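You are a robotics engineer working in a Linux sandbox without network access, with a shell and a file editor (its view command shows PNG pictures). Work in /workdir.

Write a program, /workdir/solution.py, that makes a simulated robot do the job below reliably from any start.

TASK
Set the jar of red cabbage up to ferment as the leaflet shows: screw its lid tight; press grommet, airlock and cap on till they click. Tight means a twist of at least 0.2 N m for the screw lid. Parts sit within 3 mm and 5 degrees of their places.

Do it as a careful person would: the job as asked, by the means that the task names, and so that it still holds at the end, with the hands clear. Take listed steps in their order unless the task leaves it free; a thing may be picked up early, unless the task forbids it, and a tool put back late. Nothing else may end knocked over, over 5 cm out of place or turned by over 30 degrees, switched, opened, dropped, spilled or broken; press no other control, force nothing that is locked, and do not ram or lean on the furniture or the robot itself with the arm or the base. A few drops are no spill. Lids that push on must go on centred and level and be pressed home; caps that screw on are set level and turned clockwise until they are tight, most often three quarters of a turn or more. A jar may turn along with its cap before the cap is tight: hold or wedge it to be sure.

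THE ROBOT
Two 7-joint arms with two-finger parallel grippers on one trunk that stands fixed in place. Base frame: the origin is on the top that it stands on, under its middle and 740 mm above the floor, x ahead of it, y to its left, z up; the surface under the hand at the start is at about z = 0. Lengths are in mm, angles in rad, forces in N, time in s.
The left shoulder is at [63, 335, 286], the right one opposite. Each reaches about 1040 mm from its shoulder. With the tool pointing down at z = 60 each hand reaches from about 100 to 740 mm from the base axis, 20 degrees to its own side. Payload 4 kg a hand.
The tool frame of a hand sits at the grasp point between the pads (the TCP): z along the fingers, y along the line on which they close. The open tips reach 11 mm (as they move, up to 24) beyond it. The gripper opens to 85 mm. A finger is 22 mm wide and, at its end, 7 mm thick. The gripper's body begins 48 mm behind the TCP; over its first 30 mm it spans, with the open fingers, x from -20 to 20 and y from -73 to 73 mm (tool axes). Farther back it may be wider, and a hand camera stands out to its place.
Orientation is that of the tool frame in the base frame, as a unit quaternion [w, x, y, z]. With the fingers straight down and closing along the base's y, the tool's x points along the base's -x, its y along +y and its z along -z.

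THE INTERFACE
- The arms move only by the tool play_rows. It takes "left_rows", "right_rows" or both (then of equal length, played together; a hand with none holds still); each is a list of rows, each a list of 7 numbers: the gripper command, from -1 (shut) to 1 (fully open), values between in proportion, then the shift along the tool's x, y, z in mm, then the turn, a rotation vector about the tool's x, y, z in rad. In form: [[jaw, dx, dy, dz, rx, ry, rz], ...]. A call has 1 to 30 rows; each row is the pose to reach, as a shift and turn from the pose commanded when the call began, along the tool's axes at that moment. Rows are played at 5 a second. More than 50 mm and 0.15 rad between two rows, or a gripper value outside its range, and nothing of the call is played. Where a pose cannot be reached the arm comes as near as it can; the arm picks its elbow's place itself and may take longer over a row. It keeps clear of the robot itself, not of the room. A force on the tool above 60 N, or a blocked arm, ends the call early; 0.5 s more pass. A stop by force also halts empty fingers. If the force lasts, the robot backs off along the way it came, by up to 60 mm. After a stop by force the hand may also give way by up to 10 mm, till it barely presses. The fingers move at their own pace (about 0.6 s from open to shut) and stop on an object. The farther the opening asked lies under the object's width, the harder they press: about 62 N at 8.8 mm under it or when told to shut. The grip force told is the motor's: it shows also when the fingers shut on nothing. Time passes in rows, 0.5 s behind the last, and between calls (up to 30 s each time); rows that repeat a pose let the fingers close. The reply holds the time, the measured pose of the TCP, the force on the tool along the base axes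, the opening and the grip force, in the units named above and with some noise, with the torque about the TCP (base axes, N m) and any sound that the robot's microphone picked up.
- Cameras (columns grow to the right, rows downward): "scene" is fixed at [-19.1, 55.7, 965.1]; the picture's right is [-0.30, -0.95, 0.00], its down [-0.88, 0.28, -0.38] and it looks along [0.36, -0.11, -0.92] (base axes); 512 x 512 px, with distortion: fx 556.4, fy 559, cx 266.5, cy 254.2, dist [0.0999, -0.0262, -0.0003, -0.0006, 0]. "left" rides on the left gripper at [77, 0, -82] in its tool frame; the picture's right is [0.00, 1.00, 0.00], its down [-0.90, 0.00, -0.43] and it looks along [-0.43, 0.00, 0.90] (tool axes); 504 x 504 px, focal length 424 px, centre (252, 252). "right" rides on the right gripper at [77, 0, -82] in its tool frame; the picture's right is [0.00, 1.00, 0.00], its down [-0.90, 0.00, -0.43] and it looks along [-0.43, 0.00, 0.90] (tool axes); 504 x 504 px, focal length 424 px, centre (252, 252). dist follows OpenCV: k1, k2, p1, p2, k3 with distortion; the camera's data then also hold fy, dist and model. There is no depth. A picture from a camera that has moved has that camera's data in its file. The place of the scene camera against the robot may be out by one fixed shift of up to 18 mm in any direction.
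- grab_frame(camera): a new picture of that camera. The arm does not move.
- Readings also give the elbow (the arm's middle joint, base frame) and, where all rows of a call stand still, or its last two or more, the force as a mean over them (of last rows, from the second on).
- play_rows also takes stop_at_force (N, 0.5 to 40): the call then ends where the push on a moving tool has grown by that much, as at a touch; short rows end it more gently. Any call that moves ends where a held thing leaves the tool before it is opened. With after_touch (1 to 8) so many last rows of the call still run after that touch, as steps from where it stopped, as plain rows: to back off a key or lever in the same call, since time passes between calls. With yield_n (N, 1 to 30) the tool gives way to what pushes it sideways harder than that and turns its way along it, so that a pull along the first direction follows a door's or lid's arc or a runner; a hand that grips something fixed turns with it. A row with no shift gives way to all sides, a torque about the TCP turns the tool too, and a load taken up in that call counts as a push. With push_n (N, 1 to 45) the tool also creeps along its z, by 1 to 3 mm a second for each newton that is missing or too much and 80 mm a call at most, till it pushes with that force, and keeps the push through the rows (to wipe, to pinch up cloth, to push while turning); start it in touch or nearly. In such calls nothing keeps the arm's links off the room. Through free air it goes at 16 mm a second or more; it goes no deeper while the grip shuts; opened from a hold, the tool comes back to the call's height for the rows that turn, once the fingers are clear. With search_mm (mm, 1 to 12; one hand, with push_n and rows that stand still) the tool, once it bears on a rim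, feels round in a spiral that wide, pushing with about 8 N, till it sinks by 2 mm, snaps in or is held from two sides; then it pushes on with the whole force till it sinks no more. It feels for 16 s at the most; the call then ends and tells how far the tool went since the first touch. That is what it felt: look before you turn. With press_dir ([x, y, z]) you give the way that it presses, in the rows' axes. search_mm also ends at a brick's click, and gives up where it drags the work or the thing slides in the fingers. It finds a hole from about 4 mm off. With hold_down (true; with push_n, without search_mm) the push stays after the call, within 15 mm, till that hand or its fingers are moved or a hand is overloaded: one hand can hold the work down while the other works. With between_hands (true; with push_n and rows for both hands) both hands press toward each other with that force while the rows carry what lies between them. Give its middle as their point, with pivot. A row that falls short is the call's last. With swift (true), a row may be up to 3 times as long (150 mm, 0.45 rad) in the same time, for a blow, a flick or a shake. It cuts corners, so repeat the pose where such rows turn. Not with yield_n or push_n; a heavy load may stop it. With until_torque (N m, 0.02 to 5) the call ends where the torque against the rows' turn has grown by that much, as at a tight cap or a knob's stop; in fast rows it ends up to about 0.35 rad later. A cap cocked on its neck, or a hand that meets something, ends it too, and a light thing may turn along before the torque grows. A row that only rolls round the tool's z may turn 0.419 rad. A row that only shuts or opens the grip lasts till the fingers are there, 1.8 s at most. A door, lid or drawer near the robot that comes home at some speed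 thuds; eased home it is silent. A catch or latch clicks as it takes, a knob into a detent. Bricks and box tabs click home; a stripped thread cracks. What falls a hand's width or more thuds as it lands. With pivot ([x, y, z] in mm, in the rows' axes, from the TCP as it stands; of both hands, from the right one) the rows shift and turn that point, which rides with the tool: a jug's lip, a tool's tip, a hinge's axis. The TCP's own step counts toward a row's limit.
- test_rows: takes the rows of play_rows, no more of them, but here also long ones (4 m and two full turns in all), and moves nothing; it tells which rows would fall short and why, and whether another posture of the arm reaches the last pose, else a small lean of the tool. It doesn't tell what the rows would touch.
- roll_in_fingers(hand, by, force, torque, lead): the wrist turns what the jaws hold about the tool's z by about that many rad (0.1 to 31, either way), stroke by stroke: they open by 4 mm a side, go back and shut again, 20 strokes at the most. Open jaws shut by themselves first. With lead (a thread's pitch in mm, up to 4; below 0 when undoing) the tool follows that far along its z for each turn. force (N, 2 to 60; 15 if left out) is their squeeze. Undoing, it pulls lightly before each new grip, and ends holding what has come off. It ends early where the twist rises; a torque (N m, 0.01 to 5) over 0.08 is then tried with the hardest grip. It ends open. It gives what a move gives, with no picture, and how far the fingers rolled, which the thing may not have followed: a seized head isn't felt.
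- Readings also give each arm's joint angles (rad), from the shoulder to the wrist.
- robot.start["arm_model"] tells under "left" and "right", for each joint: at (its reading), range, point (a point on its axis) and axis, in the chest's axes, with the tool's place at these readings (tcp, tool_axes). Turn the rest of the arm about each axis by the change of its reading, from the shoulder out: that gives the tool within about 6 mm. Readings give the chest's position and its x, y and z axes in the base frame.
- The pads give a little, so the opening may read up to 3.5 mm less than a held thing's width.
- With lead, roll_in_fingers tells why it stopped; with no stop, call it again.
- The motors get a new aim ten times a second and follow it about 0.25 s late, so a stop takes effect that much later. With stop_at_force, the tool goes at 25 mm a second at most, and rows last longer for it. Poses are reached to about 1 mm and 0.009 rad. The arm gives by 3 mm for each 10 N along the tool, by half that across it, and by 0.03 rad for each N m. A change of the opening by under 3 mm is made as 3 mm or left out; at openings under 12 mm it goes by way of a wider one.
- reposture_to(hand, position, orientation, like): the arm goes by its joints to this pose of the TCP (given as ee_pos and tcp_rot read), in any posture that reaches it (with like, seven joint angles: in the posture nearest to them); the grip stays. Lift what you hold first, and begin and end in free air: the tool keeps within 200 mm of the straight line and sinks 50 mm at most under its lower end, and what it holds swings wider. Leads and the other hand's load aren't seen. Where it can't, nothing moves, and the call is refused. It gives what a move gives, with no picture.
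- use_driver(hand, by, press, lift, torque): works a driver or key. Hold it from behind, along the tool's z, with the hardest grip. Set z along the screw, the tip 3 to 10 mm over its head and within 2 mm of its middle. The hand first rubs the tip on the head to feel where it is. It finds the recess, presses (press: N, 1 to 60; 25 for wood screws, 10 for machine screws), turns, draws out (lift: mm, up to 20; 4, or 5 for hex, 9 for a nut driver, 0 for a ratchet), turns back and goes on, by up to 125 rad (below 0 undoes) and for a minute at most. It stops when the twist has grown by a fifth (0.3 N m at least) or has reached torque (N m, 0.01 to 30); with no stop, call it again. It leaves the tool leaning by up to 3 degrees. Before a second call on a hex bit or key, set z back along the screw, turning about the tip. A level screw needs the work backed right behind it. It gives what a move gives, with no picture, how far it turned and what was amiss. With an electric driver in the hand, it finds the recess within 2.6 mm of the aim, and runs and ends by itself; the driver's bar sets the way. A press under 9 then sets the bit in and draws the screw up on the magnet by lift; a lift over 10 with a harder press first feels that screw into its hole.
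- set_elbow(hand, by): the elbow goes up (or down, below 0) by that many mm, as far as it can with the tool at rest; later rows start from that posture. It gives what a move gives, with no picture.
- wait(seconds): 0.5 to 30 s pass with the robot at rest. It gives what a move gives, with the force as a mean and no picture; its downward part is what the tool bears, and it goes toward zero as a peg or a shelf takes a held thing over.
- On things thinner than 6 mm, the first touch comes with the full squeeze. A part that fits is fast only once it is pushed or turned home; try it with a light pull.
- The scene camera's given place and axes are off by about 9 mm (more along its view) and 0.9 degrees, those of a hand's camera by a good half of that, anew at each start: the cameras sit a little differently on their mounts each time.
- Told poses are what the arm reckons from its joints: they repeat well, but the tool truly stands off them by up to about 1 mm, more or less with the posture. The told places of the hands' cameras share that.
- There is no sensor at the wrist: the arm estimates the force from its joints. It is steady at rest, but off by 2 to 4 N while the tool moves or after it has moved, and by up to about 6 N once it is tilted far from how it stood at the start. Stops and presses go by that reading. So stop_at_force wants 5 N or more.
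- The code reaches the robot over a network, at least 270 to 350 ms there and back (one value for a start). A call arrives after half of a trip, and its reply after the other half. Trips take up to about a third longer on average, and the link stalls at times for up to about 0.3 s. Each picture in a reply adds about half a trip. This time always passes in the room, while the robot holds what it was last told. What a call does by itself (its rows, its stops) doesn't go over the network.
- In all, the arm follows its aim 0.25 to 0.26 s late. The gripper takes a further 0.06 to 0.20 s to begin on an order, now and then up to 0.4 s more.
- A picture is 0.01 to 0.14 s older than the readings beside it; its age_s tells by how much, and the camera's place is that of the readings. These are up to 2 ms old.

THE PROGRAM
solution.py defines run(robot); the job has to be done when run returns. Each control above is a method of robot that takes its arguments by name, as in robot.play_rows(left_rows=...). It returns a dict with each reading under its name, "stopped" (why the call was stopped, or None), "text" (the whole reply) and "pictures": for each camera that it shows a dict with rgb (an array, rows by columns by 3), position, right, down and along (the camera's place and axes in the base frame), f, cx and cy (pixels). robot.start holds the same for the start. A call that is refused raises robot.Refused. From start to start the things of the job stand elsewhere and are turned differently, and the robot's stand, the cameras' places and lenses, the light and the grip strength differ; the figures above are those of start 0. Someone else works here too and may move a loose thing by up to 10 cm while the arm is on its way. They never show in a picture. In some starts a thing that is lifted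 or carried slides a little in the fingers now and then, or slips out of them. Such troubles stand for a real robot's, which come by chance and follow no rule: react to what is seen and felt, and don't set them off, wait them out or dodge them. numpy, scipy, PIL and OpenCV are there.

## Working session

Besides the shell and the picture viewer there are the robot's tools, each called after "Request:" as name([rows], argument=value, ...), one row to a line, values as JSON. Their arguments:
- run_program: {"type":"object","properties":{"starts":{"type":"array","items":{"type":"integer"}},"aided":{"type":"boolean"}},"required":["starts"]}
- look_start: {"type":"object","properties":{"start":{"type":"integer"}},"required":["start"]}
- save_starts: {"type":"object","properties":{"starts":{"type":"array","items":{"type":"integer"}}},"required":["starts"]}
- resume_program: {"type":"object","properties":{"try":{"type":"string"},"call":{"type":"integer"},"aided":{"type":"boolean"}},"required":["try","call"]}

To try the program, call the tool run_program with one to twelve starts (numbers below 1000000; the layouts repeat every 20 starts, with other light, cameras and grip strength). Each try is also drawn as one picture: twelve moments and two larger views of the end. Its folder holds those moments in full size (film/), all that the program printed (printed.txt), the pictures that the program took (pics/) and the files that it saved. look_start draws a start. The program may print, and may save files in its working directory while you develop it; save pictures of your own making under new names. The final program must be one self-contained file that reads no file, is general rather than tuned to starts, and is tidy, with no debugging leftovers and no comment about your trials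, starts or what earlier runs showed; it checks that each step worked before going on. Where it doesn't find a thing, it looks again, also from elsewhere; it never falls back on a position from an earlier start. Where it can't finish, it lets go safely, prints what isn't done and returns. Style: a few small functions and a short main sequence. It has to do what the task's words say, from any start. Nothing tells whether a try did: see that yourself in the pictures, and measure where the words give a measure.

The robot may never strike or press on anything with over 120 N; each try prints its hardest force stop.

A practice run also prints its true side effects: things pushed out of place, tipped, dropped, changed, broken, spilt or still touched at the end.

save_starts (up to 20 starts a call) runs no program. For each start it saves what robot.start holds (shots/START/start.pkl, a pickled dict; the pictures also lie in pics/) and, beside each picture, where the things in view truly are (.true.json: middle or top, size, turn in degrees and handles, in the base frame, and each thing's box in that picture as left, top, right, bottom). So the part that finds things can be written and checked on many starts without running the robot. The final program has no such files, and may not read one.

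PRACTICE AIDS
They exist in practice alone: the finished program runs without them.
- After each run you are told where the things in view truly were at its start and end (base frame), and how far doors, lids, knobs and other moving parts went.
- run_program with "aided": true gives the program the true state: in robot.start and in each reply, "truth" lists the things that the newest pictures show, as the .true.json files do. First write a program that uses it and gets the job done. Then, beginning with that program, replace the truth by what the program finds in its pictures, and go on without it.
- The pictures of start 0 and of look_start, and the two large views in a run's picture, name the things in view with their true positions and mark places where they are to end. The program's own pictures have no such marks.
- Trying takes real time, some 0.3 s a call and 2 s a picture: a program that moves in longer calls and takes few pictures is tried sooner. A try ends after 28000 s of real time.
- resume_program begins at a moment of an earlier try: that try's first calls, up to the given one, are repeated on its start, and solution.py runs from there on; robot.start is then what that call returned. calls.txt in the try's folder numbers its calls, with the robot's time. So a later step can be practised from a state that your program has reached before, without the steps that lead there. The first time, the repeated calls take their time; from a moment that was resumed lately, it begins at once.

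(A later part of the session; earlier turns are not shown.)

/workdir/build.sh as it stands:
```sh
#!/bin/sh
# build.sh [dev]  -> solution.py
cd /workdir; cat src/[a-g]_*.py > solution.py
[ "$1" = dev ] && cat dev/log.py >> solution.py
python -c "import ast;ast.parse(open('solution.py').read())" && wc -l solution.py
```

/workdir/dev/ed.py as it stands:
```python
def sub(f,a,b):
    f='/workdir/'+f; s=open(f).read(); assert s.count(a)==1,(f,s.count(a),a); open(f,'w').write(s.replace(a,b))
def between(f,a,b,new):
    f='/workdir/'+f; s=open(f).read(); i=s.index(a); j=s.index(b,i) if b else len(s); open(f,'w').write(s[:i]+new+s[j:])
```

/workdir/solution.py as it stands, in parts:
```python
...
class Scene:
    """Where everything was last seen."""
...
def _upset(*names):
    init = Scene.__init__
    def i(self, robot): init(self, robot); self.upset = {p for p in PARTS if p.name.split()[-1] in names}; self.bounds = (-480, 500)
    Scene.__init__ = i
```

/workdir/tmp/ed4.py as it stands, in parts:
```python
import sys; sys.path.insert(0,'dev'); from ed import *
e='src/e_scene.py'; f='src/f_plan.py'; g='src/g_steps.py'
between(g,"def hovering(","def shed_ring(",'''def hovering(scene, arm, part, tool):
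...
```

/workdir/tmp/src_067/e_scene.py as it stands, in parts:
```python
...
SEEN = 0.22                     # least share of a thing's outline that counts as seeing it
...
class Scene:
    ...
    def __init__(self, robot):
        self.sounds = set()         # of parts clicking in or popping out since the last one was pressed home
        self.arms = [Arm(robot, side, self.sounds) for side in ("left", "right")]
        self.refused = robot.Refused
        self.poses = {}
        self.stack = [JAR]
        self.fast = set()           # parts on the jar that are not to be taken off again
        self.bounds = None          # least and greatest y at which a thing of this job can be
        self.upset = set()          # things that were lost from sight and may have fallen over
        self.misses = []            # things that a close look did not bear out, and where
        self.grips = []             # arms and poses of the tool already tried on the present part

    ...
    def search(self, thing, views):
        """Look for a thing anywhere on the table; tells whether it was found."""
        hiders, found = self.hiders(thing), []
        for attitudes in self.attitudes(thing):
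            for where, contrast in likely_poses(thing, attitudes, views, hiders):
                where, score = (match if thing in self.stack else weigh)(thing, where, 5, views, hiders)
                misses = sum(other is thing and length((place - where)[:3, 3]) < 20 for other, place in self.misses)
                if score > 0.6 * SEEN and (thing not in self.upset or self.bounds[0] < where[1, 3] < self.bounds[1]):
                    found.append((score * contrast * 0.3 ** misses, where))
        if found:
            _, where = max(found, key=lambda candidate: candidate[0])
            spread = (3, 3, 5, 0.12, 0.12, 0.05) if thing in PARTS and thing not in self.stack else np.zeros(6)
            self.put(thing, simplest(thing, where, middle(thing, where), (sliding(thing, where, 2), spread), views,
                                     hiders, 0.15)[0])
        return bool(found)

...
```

```bash
cd /workdir && cat src/d_arm.py src/f_plan.py
```

```text
# ---------------------------------------------------------------- the arms

UPPER_ARM, FOREARM, WRIST_TO_TCP = 420.8, 314.4, 309.5
JOINT_LIMITS = np.array([3.05, 2.2, 3.05, 2.53, 3.05, 2.04, 3.05])
TRAVEL_HEIGHT = 340.0


class Arm:
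    """One arm, its gripper and its camera."""

    def __init__(self, robot, side, sounds):
        self.robot, self.side, self.sounds = robot, side, sounds
        self.sign = 1 if side == "left" else -1
        self.shoulder = np.array([60.0, 330.0 * self.sign, 285.8])
        self.opening = 85.0         # as last asked
        self.hold = None            # how it last gripped a part
        self.load = None            # pose of the held part in the tool's frame
        self.source = None          # pose of the tool where it took that part
        self.mount = None           # pose of the camera in the tool's frame
        self.read(robot.start, np.eye(4))

    def read(self, reply, aim):
        """Take in the readings; the aim is the pose that the next rows start from."""
        place, quat, self.force, self.torque, self.width, self.squeeze = (
            np.array(reply[f"{self.side}_{key}"], float) for key in
            ("ee_pos", "tcp_rot", "contact_force", "ft_torque", "gripper_width", "grasp_force"))
        self.pose = pose(*place, *Rotation.from_quat(np.roll(quat, -1)).as_rotvec())
        self.sounds.update(sound for sound in ("snap", "pop") if sound in str(reply.get("heard")))
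        lag = step_of(inverse(aim) @ self.pose)
        self.aim = self.pose if reply.get("stopped") or length(lag[:3]) > 2.5 or length(lag[3:]) > 0.02 else aim

    def holds(self):
        return self.squeeze > 2.5 and self.width > 2

    def posture(self, tool):
        """Joint angles, elbow up, for a pose of the tool, and the least margin to a limit or to the pole."""
        reach = apply(tool, -WRIST_TO_TCP * UP) - self.shoulder
        bend = (reach @ reach - UPPER_ARM ** 2 - FOREARM ** 2) / (2 * UPPER_ARM * FOREARM)
        elbow = np.arccos(np.clip(bend, -1, 1))
        lift = np.arctan2(length(reach[:2]), reach[2]) - np.arctan2(
            FOREARM * np.sin(elbow), UPPER_ARM + FOREARM * np.cos(elbow))
        wrist = pose(ry=-lift - elbow) @ pose(rz=-azimuth(reach)) @ tool
        joints = np.array([-azimuth(reach), lift, 0, elbow, azimuth(wrist[:, 2]), np.arccos(wrist[2, 2]),
                           np.arctan2(-wrist[2, 1], wrist[2, 0])])
        joints[::2] *= self.sign
        forearm = np.linspace(apply(pose(rz=azimuth(reach)) @ pose(ry=lift), UPPER_ARM * UP), reach, 12)
        off_pole = POLE.distance(self.shoulder + forearm).min() / 100 - 0.5
        return joints, min(*(JOINT_LIMITS - np.abs(joints)), elbow - 0.25, joints[5] - 0.25, off_pole)

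    def tool_at(self, joints):
        yaw, lift, _, elbow, twist, bend, roll = joints * self.sign ** np.arange(1, 8)
        return (pose(*self.shoulder, rz=-yaw) @ pose(ry=lift) @ pose(z=UPPER_ARM, ry=elbow)
                @ pose(z=FOREARM, rz=twist) @ pose(ry=bend) @ pose(z=WRIST_TO_TCP, rz=roll + np.pi))

    def above(self, tool):
        """The pose at travelling height over a pose, drawn in where it would be out of reach."""
        high = raised(tool, max(0.0, TRAVEL_HEIGHT - tool[2, 3]))
        reach = apply(high, -WRIST_TO_TCP * UP) - self.shoulder
        high[:2, 3] -= reach[:2] * max(0.0, 1 - np.sqrt(700 ** 2 - reach[2] ** 2) / length(reach[:2]))
        return high

    def outward(self, place, by=0.0):
        """Fingers down at a place, with the camera on the side away from the shoulder and then turned on."""
        return pointing(place, azimuth(place - self.shoulder) + by)

    def play(self, steps, **options):
        """Play rows of a shift and a turn in the tool's axes, at the opening last asked; gives why it stopped."""
        rows = [[self.opening / 42.5 - 1, *map(float, step)] for step in steps]
        reply = self.robot.play_rows(**{f"{self.side}_rows": rows}, **options)
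        self.read(reply, self.aim @ pose(*steps[-1]))
        return reply["stopped"]

    def bear_down(self, force):
        self.play(np.zeros((8, 6)), push_n=force)
        self.aim = self.pose

    def grip(self, opening):
        self.opening = opening
        self.play(np.zeros((4, 6)))

    def glide(self, target, **options):
        """Go straight to a pose through free air, easing in and out."""
        for _ in range(3):
            step = step_of(inverse(self.aim) @ target)
            count = 2 + int(max(length(step[:3]) / 28, length(step[3:]) / 0.08))
            stop = self.play(np.outer(np.r_[1 - np.cos(np.linspace(0, np.pi, count + 1)[1:]), 2] / 2, step), **options)
            if length(self.force) > 25 or stop and "left the tool" not in stop:
                raise Trouble("the hand met something")
            if length((self.aim - target)[:3, 3]) < 0.3:
                return
        raise Trouble("the arm fell short")

    def lower(self, height, slack, force=6):
        """Go slowly down to a height or to a touch, twice if that comes more than slack too soon; gives the rest."""
        for _ in range(2):
            step = np.r_[(height - self.aim[2, 3]) * self.aim[2, :3], 0, 0, 0]
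            self.play(np.linspace(0, step, 2 + min(29, int(length(step) / 3)))[1:], stop_at_force=force)
            if self.pose[2, 3] < height + slack:
                break
        return self.pose[2, 3] - height

    def feel_in(self):
        """Feel round on a rim till the load sinks in."""
        self.play(np.zeros((3, 6)), push_n=10, search_mm=4, press_dir=(-self.aim[2, :3]).tolist())
        self.aim = self.pose

    def rise(self, by):
        """Ease off what the hand bears on and go straight up."""
        self.play(np.outer(np.linspace(0.1, 1, 10) ** 2, np.r_[by * self.aim[2, :3], 0, 0, 0]))

    def reach(self, by, **options):
        """Go straight along the fingers."""
        self.play(np.linspace(0, (0, 0, by, 0, 0, 0), 21)[1:], **options)

    def swing(self, target, splits=3):
        """Go up to travelling height and by the joints to a pose there, in halves if that is refused."""
        if self.pose[2, 3] < TRAVEL_HEIGHT - 5:
            self.glide(self.above(self.aim))
        quat = np.roll(Rotation.from_matrix(target[:3, :3]).as_quat(), 1)
        try:
            self.read(self.robot.reposture_to(hand=self.side, position=target[:3, 3].tolist(),
                                              orientation=quat.tolist(), like=self.posture(target)[0].tolist()), target)
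        except self.robot.Refused:
            if not splits:
                raise
            for stop in self.above(self.tool_at((self.posture(self.aim)[0] + self.posture(target)[0]) / 2)), target:
                self.swing(stop, splits - 1)

    def park(self):
        place = np.array([60.0, 640.0 * self.sign, 380.0])
        if length(self.pose[:3, 3] - place) > 10:
            self.swing(self.outward(place))

    def look(self):
        return View(self, self.robot.grab_frame(camera=self.side)["pictures"][self.side])


# ---------------------------------------------------------------- choosing how to hold the hand

LOOK_RISE = 90.0
WORST_STRAIN = 10.0
MEETING = (390.0, 0.0, 420.0)   # where one hand holds a part out to the other
STAND_OFF = 100.0


def hand_balls(opening):
    """The hand as balls (x, y, z, radius) in the tool's frame."""
    balls = [(83, 0, -95, 24), (0, 0, -63, 20)] + [(0, 0, z, 46) for z in range(-125, -330, -40)]
    for side in (-1, 1):
        balls += [(55, 28 * side, -150, 22), (0, 25 * side, -63, 20), (0, side * (43 + 0.12 * opening), -63, 20)]
        for behind, radius in ((3.5, 3.5), (12, 3.5), (22, 6.5), (38, 9), (59, 15)):
            balls += [(x * max(0, 11 - radius), side * (opening / 2 + radius), fingertip(opening) - behind, radius)
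                      for x in (-1, 0, 1)]
    return np.array(balls)


def surroundings(scene, arm, *but):
    """What a hand has to keep off: the things, the table, the other arm and the neighbours' places."""
    sides = [where[1, 3] for where in scene.poses.values()]
    return scene.solids(*but) + [
        Solid(pose(z=-50), 2000, 2000, 50), Solid(pose(60, -330 * arm.sign, 400), 68, 400),
        Solid(pose(350, min(sides) - 220, 0), 250, 100, 270), Solid(pose(350, max(sides) + 260, 0), 250, 100, 270),
        Solid(pose(700, 0, 0), 60, 2000, 270)]


def rooms(tool, stops, balls, solids):
    """How near the hand comes to each solid on a way through some places, its attitude kept."""
    way = np.vstack([np.linspace(start, end, 7) for start, end in zip(stops, stops[1:])])
    points = way[:, None] + balls[:, :3] @ tool[:3, :3].T
    return np.array([np.min(solid.distance(points) - balls[:, 3]) for solid in solids])


def strain(arm, tool, balls, solids):
    """How awkward it is to come down to a pose: joints near their limits, little room, a leaning hand."""
    stops = tool, raised(tool, LOOK_RISE), arm.above(tool)
    margin = min(arm.posture(stop)[1] for stop in stops)
    if margin < 0.04:
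        return np.inf
    room = rooms(tool, [stop[:3, 3] for stop in stops], balls, solids)
    return np.sum(np.exp(-room / 10) + 1.5 * np.maximum(0, 1.8 - room)) + 0.05 / margin + 0.5 * tilt(tool)


def approaches(arm, where, hold, opening, solids):
    """The tool's poses round a part's axis that are at hold in the part's frame, each with its strain."""
    balls, tools = hand_balls(opening), [where @ pose(rz=yaw) @ hold for yaw in YAWS]
    return [(cost, tool) for tool in tools if (cost := strain(arm, tool, balls, solids)) < WORST_STRAIN]


def turn_between(one, other):
    return np.arccos(np.clip((np.sum(one[:3, :3] * other[:3, :3]) - 1) / 2, -1, 1))


def nearest(tool, choices):
    """The easiest of some approaches for a tool that comes from a pose, and its cost."""
    return min(((cost + 0.4 * turn_between(tool, other), other) for cost, other in choices),
               key=lambda pair: pair[0], default=(np.inf, None))


@dataclass(frozen=True)
class Hold:
    """A way to grip a part."""
    pose: np.ndarray            # of the tool, in the part's frame
    width: float                # of the part between the fingers
    opening: float              # of the fingers as they come
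    handicap: float
    spare: bool


def holds_on(part):
    """The ways to grip a part, with the fingers wide or only just open enough."""
    grips = [(y, z + 6 * abs(np.sin(lean)), part.width, lean, 1.5 * rank + 0.25 * order, False)
             for rank, (y, z) in enumerate(part.pinches) for order, lean in enumerate(part.leans)]
    grips += [(*part.spare, lean, 8 + 0.2 * order, True) for order, lean in enumerate(SPARE_LEANS) if part.spare]
    return [Hold(pointing((0, y, z), 0, lean) @ pose(z=6 - fingertip(width)), width, width + gap, cost + more, spare)
            for y, z, width, lean, cost, spare in grips for gap, more in ((14, 0), (7, 1.5))]


def settings(scene, arm, part, hold):
    """The approaches with which a tool that is at a pose in a part's frame can set it on the jar."""
    return approaches(arm, scene.seat(part), hold, part.width + 8, surroundings(scene, arm, part, *scene.stack))


def staleness(scene, arm, tool):
    """A handicap for a grip that is like one already tried."""
    return sum(np.exp(-turn_between(tool, other) - length((tool - other)[:3, 3]) / 50)
               for user, other in scene.grips if user is arm)


def plan_grip(scene, part):
    """The arm, the hold and the tool's pose that suit best both where the part lies and where it is to go."""
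    options = []
    for arm, hold in product(scene.arms, holds_on(part)):
        around = surroundings(scene, arm, part, *(scene.stack if scene.over_jar(part) else ()))
        takings = approaches(arm, scene.poses[part], hold.pose, hold.opening, around)
        ways = takings and not hold.spare and settings(scene, arm, part, hold.pose)
        options += [(hold.handicap + cost + staleness(scene, arm, tool) + (0 if hold.spare else nearest(tool, ways)[0]),
                     arm, hold, tool) for cost, tool in takings]
    cost, *choice = min(options, key=lambda option: option[0], default=[np.inf])
    if cost == np.inf:
        scene.doubt(part)
        raise Trouble(f"no room to take the {part.name}")
    return choice


def gap_between(balls, others, where):
    """The least room between two sets of balls, the second of which is at a pose."""
    return np.min(length(balls[:, None, :3] - apply(where, others[:, :3]), axis=-1) - balls[:, 3:] - others[:, 3])


def awkwardness(arm, tool):
    """How awkward it is to come along the fingers to a pose in the air."""
    margin = min(arm.posture(stop)[1] for stop in (tool, tool @ pose(z=-STAND_OFF)))
    return 0.2 / margin + tool[1, 2] * arm.sign if margin > 0.1 and tool[2, 2] < 0.15 else np.inf


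def plan_hand_over(scene, giver, part):
    """The pose at which one hand holds a part out, a hold for the other and its tool's pose in the part's frame."""
    taker, options, own = scene.other(giver), [], hand_balls(giver.width)
    offers = [pose(*MEETING, rz=heading - giver.sign * np.pi / 2) @ pose(ry=np.pi / 2 + dip) @ pose(rz=roll)
              for heading in (-0.6, 0, 0.6) for dip in (0, 0.7, 1.3) for roll in YAWS[::3]]
    offers = [(cost, offer) for offer in offers if (cost := awkwardness(giver, offer)) < np.inf]
    for hold in (hold for hold in holds_on(part) if not hold.spare):
        onward = min((cost for cost, _ in settings(scene, taker, part, hold.pose)), default=np.inf)
        for on_part in turned(hold.pose, YAWS[::3]):
            gap = min(gap_between(own, hand_balls(opening), giver.load @ on_part @ pose(z=-back))
                      for opening, back in ((hold.width, 0), (hold.opening, 0), (hold.opening, 25), (hold.opening, 60)))
            if gap > 1.5 and onward < np.inf:
                options += [(hold.handicap + onward + 6 / gap + cost + awkwardness(taker, offer @ giver.load @ on_part),
                             offer, hold, on_part) for cost, offer in offers]
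    cost, *choice = min(options, key=lambda option: option[0], default=[np.inf])
    if cost == np.inf:
        raise Trouble("no way to hand it over")
    return choice


def vantage(scene, part, tool, view):
    """A pose near one over the jar from which the camera sees past the fingers and the part to what that goes on."""
    if tilt(tool) < 0.55:
        return tool @ pose(-55, 0, -62)
    arm, base, where = view.arm, part.base.shape, scene.poses[part.base]

    def cost(stop):
        shown = len(trace(base, where, where, view.moved_to(stop), part.shape.solids(stop @ arm.load))[0])
        return (strain(arm, stop, hand_balls(part.width), surroundings(scene, arm, part))
                + length((stop - tool)[:3, 3]) / 100 + 2 * turn_between(stop, tool) - min(shown, 160) / 25)

    return min((tool @ pose(ry=-dip * np.sign(tool[2, 0])) @ pose(0, y, z)
                for dip in (0, 0.5) for y in (-90, -60, 60, 90) for z in (0, -50, -100, -150)), key=cost)


def carry(scene, arm, part, target):
    """Bring a part to a pose of the tool: straight across where the way is free, else by way of travelling height."""
    corner = raised(arm.aim, max(0.0, target[2, 3] - arm.aim[2, 3]))
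    balls = np.vstack([hand_balls(part.width), np.r_[apply(arm.load, part.face * UP), 45]])
    way = [raised(target, 15) * share + corner * (1 - share) for share in np.linspace(0, 1, 6)]
    if (turn_between(corner, target) < 0.3 and min(arm.posture(stop)[1] for stop in way) > 0.03 and
            rooms(corner, [corner[:3, 3], target[:3, 3]], balls, surroundings(scene, arm, part)).min() > 10):
        arm.glide(corner)
    else:
        arm.swing(arm.above(target))
    arm.glide(target)
```

```bash
cd /workdir && cat src/g_steps.py; cat dev/res.sh; cat dev/log.py; cat dev/restore.py
```

```text
# ---------------------------------------------------------------- the steps

TRIES = 9
FULL_PUSH = 49.0
LID_PUSH = 36.0
LID_TWIST = 0.55                # N m, leaving room for the error of the reading


def grasp(arm, part, hold):
    """Shut the fingers on a part, and open them again unless they have it; tells whether they do."""
    arm.grip(max(0, hold.width - part.squeeze))
    if arm.holds() and -part.squeeze - 2 < arm.width - hold.width < 6:
        arm.hold, arm.load = hold, inverse(hold.pose)
    else:
        arm.grip(hold.opening)
    return arm.load is not None


def take(scene, part):
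    """Pick a part up, looking twice on the way down; gives the arm that holds it."""
    arm, hold, tool = plan_grip(scene, part)
    on_part = inverse(scene.poses[part]) @ tool
    scene.grips.append((arm, tool))
    scene.other(arm).park()
    arm.swing(arm.above(tool))
    arm.opening = hold.opening
    for rise, doubt in ((LOOK_RISE, 6), (30, 2)):
        arm.glide(raised(tool, rise), stop_at_force=15)
        view = arm.look()
        if rise == LOOK_RISE and (part in scene.upset or part is CUP):
            scene.check_attitude(part, view)
        scene.refit(part, view, doubt)
        tool = scene.poses[part] @ on_part
    come_down(arm, tool, hold.opening)
    if not grasp(arm, part, hold):
        raise Trouble("the grip did not take")
    arm.source = tool
    arm.glide(raised(tool, LOOK_RISE))
    return arm


def hand_over(scene, giver, part):
    """Pass a part to the other hand, in a grip that suits the jar; gives that arm."""
    taker = scene.other(giver)
    check_load(scene, giver, part)
    offer, hold, on_part = plan_hand_over(scene, giver, part)
    taker.park()
    giver.swing(offer)
    check_load(scene, giver, part)
    taker.grip(hold.opening)
    taker.swing(scene.poses[part] @ on_part @ pose(z=-STAND_OFF))
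    taker.reach(STAND_OFF, stop_at_force=8)
    if not grasp(taker, part, hold):
        taker.reach(-STAND_OFF)
        raise Trouble("the other hand did not get it")
    giver.grip(giver.hold.opening)
    giver.load, place = None, giver.source[:3, 3] * (1, 1, 0)
    taker.source = aimed(taker.outward(place), taker.load, pose(*place))
    giver.reach(-STAND_OFF)
    return taker


def put_back(scene, arm, part):
    """Set a held part down where it was taken."""
    scene.other(arm).park()
    arm.swing(arm.above(arm.source))
    arm.glide(raised(arm.source, 30))
    arm.lower(arm.source[2, 3] - 8, 16)
    arm.grip(arm.hold.opening)
    arm.load, scene.poses[part] = None, arm.pose @ arm.load
    arm.rise(60)


def check_grip(arm):
    if not arm.holds():
        raise Trouble("it slipped out of the fingers")


def check_load(scene, arm, part):
    """Look at how a part sits in the fingers, believing a slide only if it is plain to see; gives the view."""
    check_grip(arm)
    view = arm.look()
    squashed = arm.width < part.width - 2 and not arm.hold.spare
    squash = np.diag([1, (arm.width + 0.7) / part.width if squashed else 1, 1, 1])
    where, score = simplest(part, view.tool @ arm.load @ squash, view.tool @ pose(z=15),
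                            ((0.7, 0.5, 0.7, 0, 0.002, 0), (5, 0.7, 5, 0.01, 0.08, 0.01)), [view], [], 0.1)
    slid = length((where - view.tool @ arm.load)[:3, 3]) > 1.5
    if score > (2 if slid or arm.hold.spare else 1) * SEEN:
        arm.load = inverse(view.tool) @ where @ inverse(squash)
    scene.poses[part] = view.tool @ arm.load
    return view


def aimed(tool, load, seat):
    """The tool's pose, turned no more than need be, that has its load upright on a seat."""
    tool = pose(0, 0, 0, *np.cross((tool @ load)[:3, 2], UP)) @ tool
    return pose(*(seat - tool @ load)[:3, 3]) @ tool


def seat_by_feel(arm, part, height):
    """Lower a part till it rests, and check that the tool then stands at about the height expected."""
    allowed = part.proud + part.drop + 2
    if arm.lower(height - 8, allowed + 8) < 1.5:
        raise Trouble("there is nothing under it")
    if part.snug and arm.pose[2, 3] > height + max(part.proud, 2):
        arm.feel_in()
    check_grip(arm)
    if arm.pose[2, 3] > height + allowed:
        raise Trouble(f"it stuck {arm.pose[2, 3] - height:.0f} mm too high")


def hovering(scene, arm, part, tool):
    """The pose over a seating one at which both the part and the fingertips clear what is on the jar."""
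    return raised(tool, scene.top() + 15 - min(part.seat, apply(tool, fingertip(arm.width) * UP)[2] + 5))


def set_on(scene, arm, part):
    """Carry a part over the jar, line it up by eye, lower it by feel and let go."""
    view = check_load(scene, arm, part)
    _, tool = nearest(arm.aim, settings(scene, arm, part, inverse(arm.load)))
    if tool is None:
        raise Trouble("no way to the jar in this grip")
    scene.other(arm).park()
    carry(scene, arm, part, vantage(scene, part, hovering(scene, arm, part, tool), view))
    scene.refit(part.base, check_load(scene, arm, part), 6)
    arm.glide(hovering(scene, arm, part, aimed(tool, arm.load, scene.seat(part))))
    view = check_load(scene, arm, part)
    if LID in scene.fast:
        scene.refine(part.base, view)
    tool = aimed(tool, arm.load, scene.seat(part))
    arm.glide(raised(hovering(scene, arm, part, tool), -2))
    seat_by_feel(arm, part, tool[2, 3])
    arm.grip(part.width + 8)
    if part is RING:
        shed_ring(arm)
    arm.load, clear = None, raised(arm.aim, scene.top() - part.seat + 25)
    scene.add(part)
    arm.glide(clear)


def shed_ring(arm):
    """The ring may cling to the inner finger: strip it off by dipping that into the neck, and feel that it is gone."""
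    arm.lower(JAR_RIM - 17 + fingertip(arm.width), np.inf, force=25)
    arm.play(np.outer((1, 1, 0, -1, -1, 0, 0), (0, 0, 0, 0, 0, 0.12)))
    arm.rise(45)
    arm.grip(0)
    if arm.holds():
        raise Trouble("it clings to the finger")


def sits(part, off, lean, loose):
    """Whether a part is home, or loosely in its place and ready to be brought home."""
    if loose:
        return length(off[:2]) < 6 and off[2] < 2.5 + part.proud and lean < 6.5 / radius_of(part)
    return length(off[:2]) < (2.7 if part is FLOAT else 4) and off[2] < 2.5 and lean < 0.07


def inspect(scene, arm, part, loose, yaw=0.0):
    """Check from above, and if need be from another side, that a part sits on the jar.

    Gives the pose of the tool over its seat, at the table's height, and how far its top is off sideways.
    """
    proud, top = part.proud * loose, top_of(part) * UP
    spreads = (1.5, 1.5, 0.5 + proud / 2, 0, 0, 0), (5, 5, 6, 0.12, 0.12, 0)
    for turn in (yaw, -1.0):
        scene.find(JAR)
        tool = arm.outward(apply(scene.seat(part), top + (proud + 55) * UP), turn)
        scene.other(arm).park()
        arm.swing(arm.above(tool))
        arm.opening = 85
        arm.glide(tool)
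        view = arm.look()
        if LID in scene.fast:
            scene.refit(CUP if part is FLOAT else LID, view, 6)
        seat = scene.seat(part)
        where, score = simplest(part, raised(seat, proud / 2), middle(part, seat), spreads, [view], scene.hiders(part),
                                0.1 if loose else 0.2)
        seen = score > SEEN and coloured(part, where, [view], scene.hiders(part))
        off = apply(where, top) - apply(seat, top)
        if seen and sits(part, off, tilt(where), loose):
            tool[:3, 3] = *seat[:2, 3], 0
            return tool, off[:2]
        if turn == yaw and LID not in scene.fast:
            scene.lose(JAR)
    if part not in scene.fast and (loose or part not in FINISH):
        scene.stack.remove(part)
        scene.poses[part] = where
        if not seen:
            scene.lose(part)
    raise Trouble("it does not sit right")


def over(scene, arm, part, yaw=0.0):
    """The tool's pose, at the table's height, over a part that sits loosely on the jar."""
    tool, off = inspect(scene, arm, part, True, yaw)
    return pose(*off / 2) @ tool


def come_down(arm, tool, opening):
    """Bring the fingers, at an opening, down round something."""
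    arm.opening = opening
    arm.glide(raised(tool, 28))
    if arm.lower(tool[2, 3], 2.5) > 2.5:
        raise Trouble("the fingers met something on the way down")


def settle_ring(scene, arm, ring):
    """Centre the ring by closing the fingers round it and its ledge, one way and then across."""
    tool = raised(over(scene, arm, ring, 0.8), ring.seat - 3 + fingertip(77))
    for turn in (0.0, np.pi / 2):
        come_down(arm, tool @ pose(rz=turn), 85)
        arm.grip(76.5)
        arm.grip(85)
        arm.rise(28)


def yielding(arm, rest):
    """A shift in the tool's axes that gives way to a sideways force."""
    return np.clip(0.2 * (arm.force - rest)[:2], -1, 1) @ arm.pose[:2, :3]


def push(arm, rest, until_click):
    """Push harder step by step, giving way sideways, and ease off the same way; gives the lowest height reached."""
    way = np.zeros(6)
    for _ in range(20):
        if until_click and "snap" in arm.sounds or arm.force[2] - rest[2] > FULL_PUSH:
            break
        step = np.r_[yielding(arm, rest) + 2.2 * UP, 0, 0, 0]
        arm.play(np.outer((0.5, 1, 1), step))
        way += step
    height = arm.pose[2, 3]
    arm.play(np.linspace(0, -way, 9)[1:])
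    return height


def press(scene, arm, part):
    """Push a part home with the fingertips; after a pop, hard enough to bring home all that is under it too."""
    tool = over(scene, arm, part)
    home = part.seat + top_of(part) + fingertip(part.press)
    arm.opening = part.press
    arm.glide(raised(tool, home + part.proud + 8))
    rest, popped = arm.force, "pop" in scene.sounds
    if popped:
        scene.sounds.clear()
    arm.lower(home - 3, 20)
    gap = push(arm, rest, until_click=not popped) - home
    arm.rise(60)
    if "pop" in scene.sounds:
        raise Trouble("a part popped out")
    if "snap" not in scene.sounds and abs(gap) > 1.5:
        raise Trouble("it did not click")
    scene.sounds.clear()
    scene.fast.add(part)


def centre_float(scene, arm, part):
    """If the float hangs off the middle, slide it over with a light touch of the shut fingertips."""
    tool, off = inspect(scene, arm, part, True)
    scene.fast.add(part)
    if length(off) > 2:
        touch = part.seat + top_of(part) + fingertip(0)
        arm.opening = 0
        arm.glide(pose(*off / 2, touch + 12) @ tool)
        arm.lower(touch - 5, 12)
        arm.bear_down(5)
        arm.play(np.outer((0.3, 0.6, 1, 1), np.r_[-off @ arm.pose[:2, :3], 0, 0, 0]))
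        arm.rise(40)


def bears_twist(arm):
    """Turn on in small steps; tells whether the lid stands a twist well over the one asked."""
    arm.bear_down(LID_PUSH)
    for _ in range(6):
        arm.play(np.outer((0.5, 1, 1, 1), (0, 0, 0, 0, 0, 0.035)), push_n=LID_PUSH)
        if arm.torque[2] > LID_TWIST:
            return True
    return False


def turn_lid(arm):
    """Half a turn clockwise, bearing down so that the jar stays put; tells whether the lid came tight."""
    rest = arm.force
    arm.bear_down(LID_PUSH)
    for _ in range(3):
        give = yielding(arm, rest)
        stopped = arm.play([np.r_[give * min(1, row / 4), 0, 0, 0.05 * row] for row in range(1, 21)],
                           push_n=LID_PUSH, until_torque=0.4)
        if (stopped or arm.torque[2] > LID_TWIST) and bears_twist(arm):
            return True
    return False


def screw(scene, arm, lid):
    """Screw the lid tight, stroke by stroke."""
    tool = raised(over(scene, arm, lid, 1.7), lid.seat + 32 + fingertip(lid.width))
    scene.fast.add(lid)
    for _ in range(6):
        come_down(arm, tool, lid.width + 16)
        arm.grip(lid.width - 12)
        check_grip(arm)
        tight = turn_lid(arm)
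        arm.bear_down(1)
        arm.grip(lid.width + 16)
        arm.rise(30)
        if tight:
            return
        angle = step_of(inverse(tool) @ arm.pose)[5] % (2 * np.pi)
        arm.play(np.linspace(0, (0, 0, 0, 0, 0, -angle), 13)[1:])
    raise Trouble("it did not come tight")


FINISH = {RING: settle_ring, LID: screw, GROMMET: press, CUP: press, FLOAT: centre_float, CAP: press}


def fit_part(scene, part):
    """Carry on with a part from where it is now: in the open, in a hand or on the jar."""
    arm = next((arm for arm in scene.arms if arm.load is not None), None)
    scene.find(LEAFLET, JAR, part)
    if part not in scene.stack:
        arm = arm or take(scene, part)
        if arm.hold.spare:
            arm = hand_over(scene, arm, part)
        set_on(scene, arm, part)
    arm = arm or scene.arms[int(scene.poses[JAR][1, 3] > 0)]
    if part in FINISH:
        FINISH[part](scene, arm, part)
    inspect(scene, arm, part, False)


def recover(scene, part, let_go):
    """Lift the hands clear; note a part that has slipped out, and if told so put back one that is still held."""
    for arm in scene.arms:
        if arm.pose[2, 3] < TRAVEL_HEIGHT - 60:
            arm.rise(60)
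        if arm.load is not None and not arm.holds():
            arm.load = None
            (scene.add if scene.over_jar(part) else scene.lose)(part)
        if arm.load is not None and let_go:
            put_back(scene, arm, part)


def persist(scene, part):
    """Try a part several times, now and then with a new grip; tells whether it is on."""
    scene.grips.clear()
    for count in range(TRIES):
        try:
            if count:
                recover(scene, part, count % 3 == 0)
            fit_part(scene, part)
            return True
        except (Trouble, scene.refused) as trouble:
            print(f"{part.name}: {trouble}")
            if isinstance(trouble, Missing):
                break
    return False


def withdraw(scene, part):
    """Let go safely and take the hands away."""
    for _ in range(3):
        try:
            recover(scene, part, True)
            for arm in scene.arms:
                arm.park()
            return
        except (Trouble, scene.refused) as trouble:
            print(f"Withdrawing: {trouble}")


def run(robot):
    scene = Scene(robot)
    for index, part in enumerate(PARTS):
        if not persist(scene, part):
            print("Not done:", ", ".join(left.name for left in PARTS[index:]))
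            break
    withdraw(scene, part)
#!/bin/sh
# res.sh N SKIP : dev build that begins with N parts on the jar and skips the first SKIP parts
cd /workdir; ./build.sh dev >/dev/null; echo "_resume($1, $2)" >> solution.py; python -c "import solution"


# ================================================================ DEV ONLY
import pickle, time, traceback
np.set_printoptions(suppress=True, precision=1, linewidth=200)
_L = open('log.txt', 'w'); _PICS = []; _S = {'T': {}, 'n': 0, 'clock': 0, 'scene': None}
def _log(*a): print('%3d %5.0f' % (_S['n'], _S['clock']), *a, file=_L, flush=True)
_TN={'leaflet':'leaflet','drying rest':'drying rest','jar':'jar of red cabbage','press grid':'press grid','weight':'stoneware weight','sealing ring':'sealing ring','screw lid':'screw lid','grommet':'grommet','airlock cup':'airlock cup','float':'float','airlock cap':'airlock cap'}
_MID={'leaflet':(96.5,0,133),'drying rest':(-65,0,17),'jar':(0,0,70),'press grid':(0,0,15.5),'weight':(0,0,12.5),'sealing ring':(0,0,3.2),'screw lid':(0,0,22),'grommet':(0,0,9),'airlock cup':(0,0,35.5),'float':(0,0,17),'airlock cap':(0,0,7.5)}
_THINGS = (LEAFLET, JAR, REST) + PARTS
def _err(th, W):
    t = _S['T'].get(_TN[th.name])
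    return (apply(W, np.array(_MID[th.name], float)) - t['centre'], 'true', t['centre'], 'tilt', t['tilt']) if t else ('?',)
class _Robot:
    def __init__(s, r): s.r = r; s.start = r.start; s.Refused = r.Refused
    def __getattr__(s, name):
        f = getattr(s.r, name)
        def call(**k):
            _S['n'] += 1
            try: rep = f(**k)
            except s.r.Refused as e:
                _log('  REFUSED', name, str(e)[:200]); raise
            _S['clock'] = rep.get('clock', _S['clock'])
            if name == 'grab_frame':
                t = rep.get('truth') or []
                t = t.get('things', t) if isinstance(t, dict) else t
                _S['T'] = {x['name']: x for x in t if 'centre' in x and not (x['name'] == 'leaflet' and not (abs(x['centre'][1]) < 300 and x['centre'][0] < 600))}
                A = [a for a in _S['scene'].arms if a.side == k['camera']][0]
                p = dict(rep['pictures'][A.side]); p.update(side=A.side, p=A.pose[:3, 3], R=A.pose[:3, :3], w=float(A.width), truth=t, n=_S['n'], load=A.load,
                                                           poses={t.name: w.copy() for t, w in _S['scene'].poses.items()}, stack=[t.name for t in _S['scene'].stack])
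                _PICS.append(p)
            else:
                h = k.get('hand') or ('left' if 'left_rows' in k else 'right')
                o = {a: b for a, b in k.items() if a in ('push_n', 'stop_at_force', 'search_mm')}
                x = {a: b for a, b in rep.items() if not a.startswith(('left', 'right', 'chest')) and a not in ('text', 'clock', 'truth', 'pictures', 'stopped')}
                _log('   .', name[:4], h[0], np.array(rep[h + '_ee_pos']), 'F', np.array(rep[h + '_contact_force']), 'Tz', rep[h + '_ft_torque'][2], 'w', rep[h + '_gripper_width'], 'g%d' % rep[h + '_grasp_force'],
                     'q', np.array(rep[h + '_joint angles'])[[2, 6]], ','.join(a[:4] for a in o), rep.get('heard', ''), (rep['stopped'] or '').split('): ')[-1][:(150 if 'search_mm' in k else 36)])
            return rep
        return call
_fit = fit
def fit(shape, where, frame, spread, views, hiders, rounds=12):
    r = _fit(shape, where, frame, spread, views, hiders, rounds)
    if rounds == 15: _S['two'] = _S.get('two', '') + '/%d' % (100 * r[1])
    return r
_match = match
def match(thing, where, by, views, hiders, rounds=12):
    r = _match(thing, where, by, views, hiders, rounds); _S.pop('two', '')
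    if len(views) > 1: _S['sc'] = _S.get('sc', '') + ' %d' % (100 * r[1])
    elif not _S.get('quiet'): _note([thing], where, None, by, r)
    return r
_ca = Scene.check_attitude
def _c(self, part, view):
    _S['quiet'] = 1
    try: _ca(self, part, view)
    finally: _S['quiet'] = 0; _log('attitude', part.name, np.degrees(np.arccos(np.clip(self.poses[part][2, 2], -1, 1))).round(), 'err', *_err(part, self.poses[part]))
Scene.check_attitude = _c
_pg = plan_grip
def plan_grip(scene, part):
    a, h, t = _pg(scene, part); _log('plan', a.side, 'lean %.2f' % np.arctan2(h.pose[0, 2], -h.pose[2, 2]), 'open', h.opening, 'handicap', h.handicap, 'tool z', t[:3, 2] * 10); return a, h, t
_simplest = simplest
def simplest(thing, where, frame, spreads, views, hiders, *m):
    _S['two'] = ''
    r = _simplest(thing, where, frame, spreads, views, hiders, *m)
    if len(views) == 1: _note([thing], where, frame, spreads, r)
    _S.pop('two', '')
    return r
def _note(th, where, frame, spread, r):
    if 1:
        _log('fit', 'pic%d' % (len(_PICS) - 1), th[0].name, '%.2f' % r[1] + _S.pop('two', ''), 'moved', (r[0] - where)[:3, 3], 'tilt %.1f' % np.degrees(tilt(r[0])), 'err', *_err(th[0], r[0]))
        _PICS[-1].setdefault('fits', []).append((th[0].name, where, frame, spread, r[0], r[1]))
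def _wrap(name, owner=None):
    f = getattr(owner, name) if owner else globals()[name]
    def g(*a, **k):
        _log('>>', name, *[getattr(x, 'name', getattr(x, 'side', '')) for x in a])
        try: r = f(*a, **k)
        except Trouble as e:
            _log('!!', name, e); raise
        if isinstance(r, float): _log('<<', name, '%.1f' % r)
        return r
    if owner: setattr(owner, name, g)
    else: globals()[name] = g
for _n in ('take', 'set_on', 'screw', 'press', 'inspect', 'put_back', 'settle_ring', 'centre_float', 'hand_over'):
    if _n in globals(): _wrap(_n)
FINISH = {k: globals()[v.__name__] for k, v in FINISH.items()}
_wrap('survey', Scene)
_search = Scene.search
def _s(self, th, views, *a):
    r = _search(self, th, views, *a); W = self.poses.get(th); _log('search', th.name, None if W is None else (apply(W, np.array(_MID[th.name], float)), round(float(np.degrees(tilt(W))))), _S.pop('sc', '')); return r
Scene.search = _s
_init = Scene.__init__
def _i(self, robot): _init(self, robot); _S['scene'] = self
Scene.__init__ = _i
_run = run
def run(robot):
    try: _run(_Robot(robot))
    except Exception: _log(traceback.format_exc()); print(traceback.format_exc()[-600:])
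    finally: pickle.dump(_PICS, open('pics.pkl', 'wb'))
# RESUME = number of parts already on the jar when a try is resumed
import os
def _resume(n, skip):
    global PARTS_TODO
    init = Scene.__init__
    def i(self, robot):
        init(self, robot); self.stack = [JAR] + list(PARTS[:n]); self.fast = set(PARTS[3:min(n, skip)])
        for a in self.arms:
            a.opening = min(85.0, float(a.width))
            if a.pose[2, 3] < 280: a.rise(40)
    Scene.__init__ = i
    fp = fit_part
    globals()['fit_part'] = lambda scene, part: None if part in PARTS[:skip] else fp(scene, part)
def _offset(**offs):
    f = aimed
    def g(tool, load, seat):
        for p in PARTS:
            if abs(seat[2, 3] - p.seat) < 0.01 and p.name.split()[-1] in offs: seat = pose(*offs[p.name.split()[-1]]) @ seat
        return f(tool, load, seat)
    globals()['aimed'] = g
def _upset(*names):
    init = Scene.__init__
    def i(self, robot): init(self, robot); self.upset = {p for p in PARTS if p.name.split()[-1] in names}; self.bounds = (-480, 500)
    Scene.__init__ = i
"""restore.py RUN PIC 'code' : dev build that starts with the scene as it stood at that picture, then runs code (scene, arm)"""
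exec(open('/workdir/dev/show.py').read().split("if __name__")[0])
import subprocess
V=run_views(sys.argv[1]); p=V[int(sys.argv[2])].p; arms={v.p['side']:v.arm for v in V}
subprocess.run('./build.sh dev',shell=True,cwd='/workdir')
code=f'''
_init0 = Scene.__init__
def _restored(scene, robot):
    _init0(scene, robot); BY = {{t.name: t for t in _THINGS}}
    scene.poses = {{BY[n]: np.array(w) for n, w in {({n:w.tolist() for n,w in p['poses'].items()})}.items()}}
    scene.stack = [BY[n] for n in {p['stack']}]; scene.fast = set(scene.stack[4:]); scene.bounds = (-480, 500)
    for a, (m, t) in zip(scene.arms, {[(arms[s].mount.tolist(),arms[s].told_mount.tolist()) for s in ('left','right')]}):
        a.mount, a.told_mount, a.opening = np.array(m), np.array(t), min(85.0, float(a.width))
    arm = scene.arms[{int(p['side']=='right')}]; part = PARTS[len(scene.stack) - 1]
    if {p['load'] is not None}:
        arm.load, arm.hold = np.array({None if p['load'] is None else p['load'].tolist()}), holds_on(part)[0]
        arm.source = arm.outward(np.array([200.0, 50, 35])); arm.opening = max(0, part.width - part.squeeze)
    globals()['PARTS_DONE'] = scene.stack[:]
    exec({sys.argv[3]!r}, dict(globals(), scene=scene, arm=arm, part=part, robot=robot))
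Scene.__init__ = _restored
_fp = fit_part
_STOP = {sys.argv[4] if len(sys.argv)>4 else 'None'}
fit_part = lambda scene, part: None if part in PARTS_DONE or _STOP and PARTS.index(part) > PARTS.index(_STOP) else _fp(scene, part)
'''
open('/workdir/solution.py','a').write(code)
```

```bash
cd /workdir && python - <<'E'
import sys; sys.path.insert(0,'dev')
from ed import *
sub('src/e_scene.py', """                if score > 0.6 * SEEN and (thing not in self.upset or self.bounds[0] < where[1, 3] < self.bounds[1]):
""", """                astray = thing in self.upset and not self.bounds[0] < where[1, 3] < self.bounds[1]
                if score > (2 if astray else 0.6) * SEEN:
""")
sub('src/e_scene.py', "# least and greatest y at which a thing of this job can be", "# least and greatest y at which a thing of this job is likely to be")
E
ls runs | tail -20; grep -an '!!\|>> survey\|search screw' runs/072_start161/log.txt | head -40; sed -n 165,185p runs/072_start161/calls.txt
```

```text
067_start153
067_start154
067_start155
067_start156
068_start152
069_start152
070_start152
071_start152
072_start157
072_start158
072_start159
072_start160
072_start161
072_start162
072_start163
072_start164
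072_start165
072_start166
072_start167
072_start175
1:  0     0 >> survey  
24: 28    76 search screw lid (array([ 225.7, -281.6,   22. ]), 0)  65
35: 28    76 search screw lid (array([ 225.5, -281.4,   22. ]), 0)  76
163:131   379 !! set_on it slipped out of the fingers
165:132   382 >> survey  
185:160   466 search screw lid (array([ 327.7, -359.4,   22. ]), 0)  23 47
208:174   535 !! hand_over it slipped out of the fingers
209:174   535 >> survey  
228:201   617 search screw lid None  55 23
233:201   617 >> survey  
253:229   718 search screw lid None  15 58 31
258:229   718 >> survey  
278:257   819 search screw lid None  64 31
165 515.4 s play_rows
166 515.8 s grab_frame
167 517.4 s play_rows
168 520.3 s play_rows
169 522.3 s play_rows
170 524.4 s play_rows
171 524.7 s grab_frame
172 527.6 s play_rows
173 529.3 s play_rows
174 535.0 s reposture_to
175 537.3 s play_rows
176 552.1 s reposture_to
177 552.4 s grab_frame
178 556.6 s reposture_to
179 557.0 s grab_frame
180 561.2 s reposture_to
181 561.5 s grab_frame
182 565.8 s reposture_to
183 566.1 s grab_frame
184 570.4 s reposture_to
185 570.7 s grab_frame
```

```bash
cd /workdir && dev/res.sh 3 3 && cat >> solution.py <<'E'
_upset('lid')
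_sv = Scene.survey
def _sv2(self, shift):
    _sv(self, shift); self.bounds = (-401, 500)
Scene.survey = _sv2
_i2 = Scene.__init__
def _i3(self, robot):
    _i2(self, robot); self.bounds = (-401, 500)
Scene.__init__ = _i3
E
sed -n 160,212p runs/072_start161/log.txt | cut -c1-220
```

```text
130   378    . play l [ 225.5 -281.4  140.5] F [-0.3  0.7  0.5] Tz -0.05 w 29.5 g0 q [ 0.  -2.1]   the held thing left the tool; the co
131   379    . play l [ 225.5 -281.4  140.4] F [-0.2  0.7  0.5] Tz -0.05 w 29.5 g0 q [ 0.  -2.1]   
131   379 >> set_on  left screw lid
131   379 !! set_on it slipped out of the fingers
132   382    . play l [ 225.5 -281.4  199.6] F [ 0.1 -0.2  0.2] Tz 0.03 w 29.5 g0 q [ 0.  -2.1]   
132   382 >> survey  
133   384    . play l [ 225.6 -281.4  199.9] F [-0.2  0.   0.4] Tz -0.02 w 85.3 g0 q [ 0.  -2.1]   
134   387    . play l [ 216.4 -247.   340. ] F [0.3 0.6 0.6] Tz -0.06 w 85.3 g0 q [ 0.  -2.1]   
135   401    . repo l [289.7 130.3 340. ] F [-0.4  0.3  0.1] Tz -0.09 w 85.3 g0 q [-0.1  2.6]   
137   406    . repo l [289.7 130.3 339.5] F [-0.4 -0.1  1.1] Tz 0.05 w 85.3 g0 q [-0.1  1.6]   
139   410    . repo l [289.9 129.6 340.2] F [0.7 1.7 0.5] Tz -0.11 w 85.3 g0 q [-0.1  0.5]   
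141   415    . repo l [290.  129.6 339.9] F [-0.5  0.1  0.6] Tz -0.04 w 85.3 g0 q [-0.1 -0.5]   
143   420    . repo l [290.1 129.5 339.4] F [0.4 1.  0.3] Tz 0.03 w 85.3 g0 q [-0.1 -1.6]   
145   424    . repo l [290.2 129.6 339.8] F [0.4 1.1 0.3] Tz -0.11 w 85.3 g0 q [-0.2 -2.6]   
147   433    . repo l [ 59.4 639.8 379.8] F [ 0.4  0.8 -0.1] Tz -0.11 w 85.3 g0 q [0.2 0. ]   
148   435    . play r [  60.5 -639.8  379.7] F [0.4 0.  1.1] Tz -0.06 w 85.3 g0 q [0.1 0. ]   
149   443    . repo r [ 290.3 -129.7  340.1] F [ 0.1 -1.2  0.2] Tz 0.05 w 85.3 g0 q [-0.9 -2.6]   
151   448    . repo r [ 289.9 -130.   340.1] F [-0.2  0.8  0.8] Tz 0.03 w 85.3 g0 q [-0.9 -1.6]   
153   453    . repo r [ 290.1 -130.   340.2] F [-1.   1.4  0.5] Tz 0.04 w 85.3 g0 q [-0.9 -0.5]   
155   457    . repo r [ 290.2 -130.   340.5] F [-0.5  0.2  0.6] Tz -0.11 w 85.3 g0 q [-0.9  0.5]   
157   462    . repo r [ 290.2 -130.1  339.7] F [-1.2  0.5  0.8] Tz -0.08 w 85.3 g0 q [-0.9  1.6]   
159   466    . repo r [ 290.2 -129.8  340.3] F [-0.8 -0.3  0.6] Tz -0.15 w 85.3 g0 q [-0.9  2.6]   
160   466 search leaflet (array([530.8,  80. , 133. ]), 0)  51 34 33 32 32 36
160   466 search sealing ring (array([277.7, -29.9, 137.2]), 0)  72
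160   466 search drying rest (array([304.6, 100.3,  17. ]), 0)  74 35 29 28 18 21
160   466 search screw lid (array([ 327.7, -359.4,   22. ]), 0)  23 47
160   466 search grommet (array([369.4,  73.3,  36. ]), 0)  77
160   466 search airlock cup (array([247.5, 191.3,  18. ]), 90)  34 11 6 0 6 30 12 13 5 0
160   466 search float (array([181.2, 239.6,  17. ]), 0)  60
160   466 search airlock cap (array([132.9, -25.9,   7.5]), 0)  58
160   466 >> take  screw lid
160   466 plan left lean 3.14 open 17 handicap 8.0 tool z [  0.  -0. -10.]
161   494    . repo r [  59.9 -639.9  380.3] F [1.6 0.7 0.4] Tz -0.01 w 85.3 g0 q [ 0.4 -0. ]   
162   501    . repo l [ 279.8 -226.1  339.4] F [0.  1.2 0.7] Tz 0.06 w 85.3 g0 q [-0.  -1.5]   
163   511    . play l [ 316.9 -320.   142.6] F [-0.2  0.8  1.4] Tz -0.06 w 16.6 g0 q [ 0.  -1.5] stop  
164   511 attitude screw lid 180.0 err ?
164   511 fit pic45 screw lid 0.54 moved [0. 0. 0.] tilt 0.0 err ?
165   515    . play l [ 318.9 -319.7   82.5] F [0.4 0.6 1.9] Tz 0.06 w 16.6 g0 q [ 0.  -1.4] stop  
166   515 fit pic46 screw lid 0.59 moved [-0.9 -0.5  0. ] tilt 0.0 err ?
167   517    . play l [ 317.1 -319.7   80.7] F [1.1 0.3 0.4] Tz -0.05 w 16.6 g0 q [ 0.  -1.4]   
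168   520    . play l [ 317.4 -319.6   52.9] F [1.6 0.9 0.2] Tz -0.08 w 16.6 g0 q [ 0.  -1.4] stop  
169   522    . play l [ 317.3 -319.7   53.3] F [1.4 1.  0.4] Tz -0.09 w 4.3 g30 q [ 0.  -1.4]   
170   524    . play l [ 317.8 -319.8  143.1] F [-0.4  1.8  0.5] Tz 0.01 w 4.3 g31 q [ 0.  -1.4]   
170   524 >> hand_over  left screw lid
171   524 fit pic47 screw lid 0.72/60/71 moved [0.1 0.7 1.2] tilt 0.6 err [0.1 0.2 0.9] true [328.0, -358.0, 112.0] tilt 180
172   528    . play l [ 289.7 -249.8  290.2] F [-0.1  0.7 -0.8] Tz -0.06 w 0.0 g26 q [ 0.  -1.4]  thud the held thing left the tool; the co
173   529    . play l [ 280.8 -226.   340.6] F [-0.4  0.2 -0.3] Tz -0.05 w 0.0 g27 q [ 0.  -1.4]   
174   535    . repo l [390.    0.4 419.9] F [-0.3  2.5 -0.2] Tz -0.2 w 0.0 g26 q [ 0.  -2.2]   
174   535 !! hand_over it slipped out of the fingers
174   535 >> survey  
175   537    . play l [389.9   0.1 419.7] F [-0.2  2.6 -0.2] Tz -0.22 w 85.3 g0 q [ 0.  -2.2]   
176   552    . repo l [289.7 130.4 339.7] F [-0.8  1.2  0.7] Tz 0.03 w 85.3 g0 q [-0.1  2.6]   
178   557    . repo l [290.2 130.5 340. ] F [ 0.5 -0.3  0.5] Tz -0.09 w 85.3 g0 q [-0.1  1.6]   
```

Request:
resume_program(try="072_start161", call=175, aided=true)

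```text
start 161: the program ran to its end; ended at 1178 s after 240 calls; force stops 0; side effects: none; picture: runs/073_start161/film.png
truly, at the start (base frame, mm): jar of red cabbage middle [280.0, -29.0, 70.0], turned -88.0 degrees; press grid middle [355.0, -247.0, 16.0], turned -90.0 degrees; stoneware weight middle [181.0, -161.0, 13.0], turned -171.0 degrees; sealing ring middle [260.0, 100.0, 19.0], turned -90.0 degrees; float middle [182.0, 239.0, 17.0], turned 13.0 degrees; screw lid middle [226.0, -281.0, 22.0], turned 58.0 degrees; grommet middle [370.0, 73.0, 36.0], turned -90.0 degrees; airlock cup middle [247.0, 191.0, 18.0], turned 142.0 degrees; airlock cap middle [134.0, -26.0, 8.0], turned -89.0 degrees; leaflet middle [529.0, 80.0, 133.0], turned -90.0 degrees; drying rest middle [305.0, 100.0, 17.0], turned -90.0 degrees
truly, at the end (base frame, mm): jar of red cabbage middle [277.0, -29.0, 70.0], turned -88.0 degrees; screw lid middle [277.0, -29.0, 142.0], turned -168.0 degrees; grommet middle [277.0, -29.0, 166.0], turned -90.0 degrees; airlock cup middle [277.0, -29.0, 190.0], turned 171.0 degrees; airlock cap middle [277.0, -29.0, 222.0], turned -93.0 degrees; knurled nut middle [255.0, -540.0, 205.0], turned -90.0 degrees; copper hopper middle [255.0, -540.0, 144.0], turned -90.0 degrees; coffee mill middle [255.0, -540.0, 103.0], turned -90.0 degrees; grounds drawer middle [237.0, -540.0, 44.0], turned -90.0 degrees; scrap tray middle [240.0, -705.0, 14.0], turned -90.0 degrees
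```

```bash
cd /workdir && grep -a '!!\|>>\|plan\|search screw' runs/073_start161/log.txt | cut -c1-200 | head -50; cat runs/073_start161/printed.txt
```

```text
  0     0 >> survey  
 27   619 search screw lid (array([ 373. , -448.5,   22. ]), 0)  51 25
 27   619 search screw lid (array([ 373.3, -448.3,   22. ]), 0)  53 24
 27   619 >> take  screw lid
 27   619 plan right lean 0.00 open 54 handicap 0.0 tool z [  0.  -0. -10.]
 36   676 >> set_on  right screw lid
 46   695 >> screw  right screw lid
 46   695 >> inspect  right screw lid  
 93   835 >> inspect  right screw lid 
 97   844 >> take  grommet
 97   844 plan right lean 0.00 open 40 handicap 0.0 tool z [  0.  -0. -10.]
107   876 >> set_on  right grommet
117   892 >> press  right grommet
117   892 >> inspect  right grommet  
129   915 >> inspect  right grommet 
133   920 >> take  airlock cup
133   920 plan right lean 1.25 open 50 handicap 0.25 tool z [ 4.  -0.  -9.2]
143   954 >> set_on  right airlock cup
154   981 >> press  right airlock cup
154   981 >> inspect  right airlock cup  
168  1011 >> inspect  right airlock cup 
172  1016 >> take  float
172  1016 plan right lean 0.00 open 36 handicap 0.0 tool z [ -0.  -0. -10.]
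182  1050 >> set_on  right float
192  1068 >> centre_float  right float
192  1068 >> inspect  right float 
196  1077 >> inspect  right float 
200  1083 >> take  airlock cap
200  1083 plan left lean 0.00 open 57 handicap 0.0 tool z [ -0.  -0. -10.]
211  1124 >> set_on  left airlock cap
221  1141 >> press  left airlock cap
221  1141 >> inspect  left airlock cap  
234  1164 >> inspect  left airlock cap 
```

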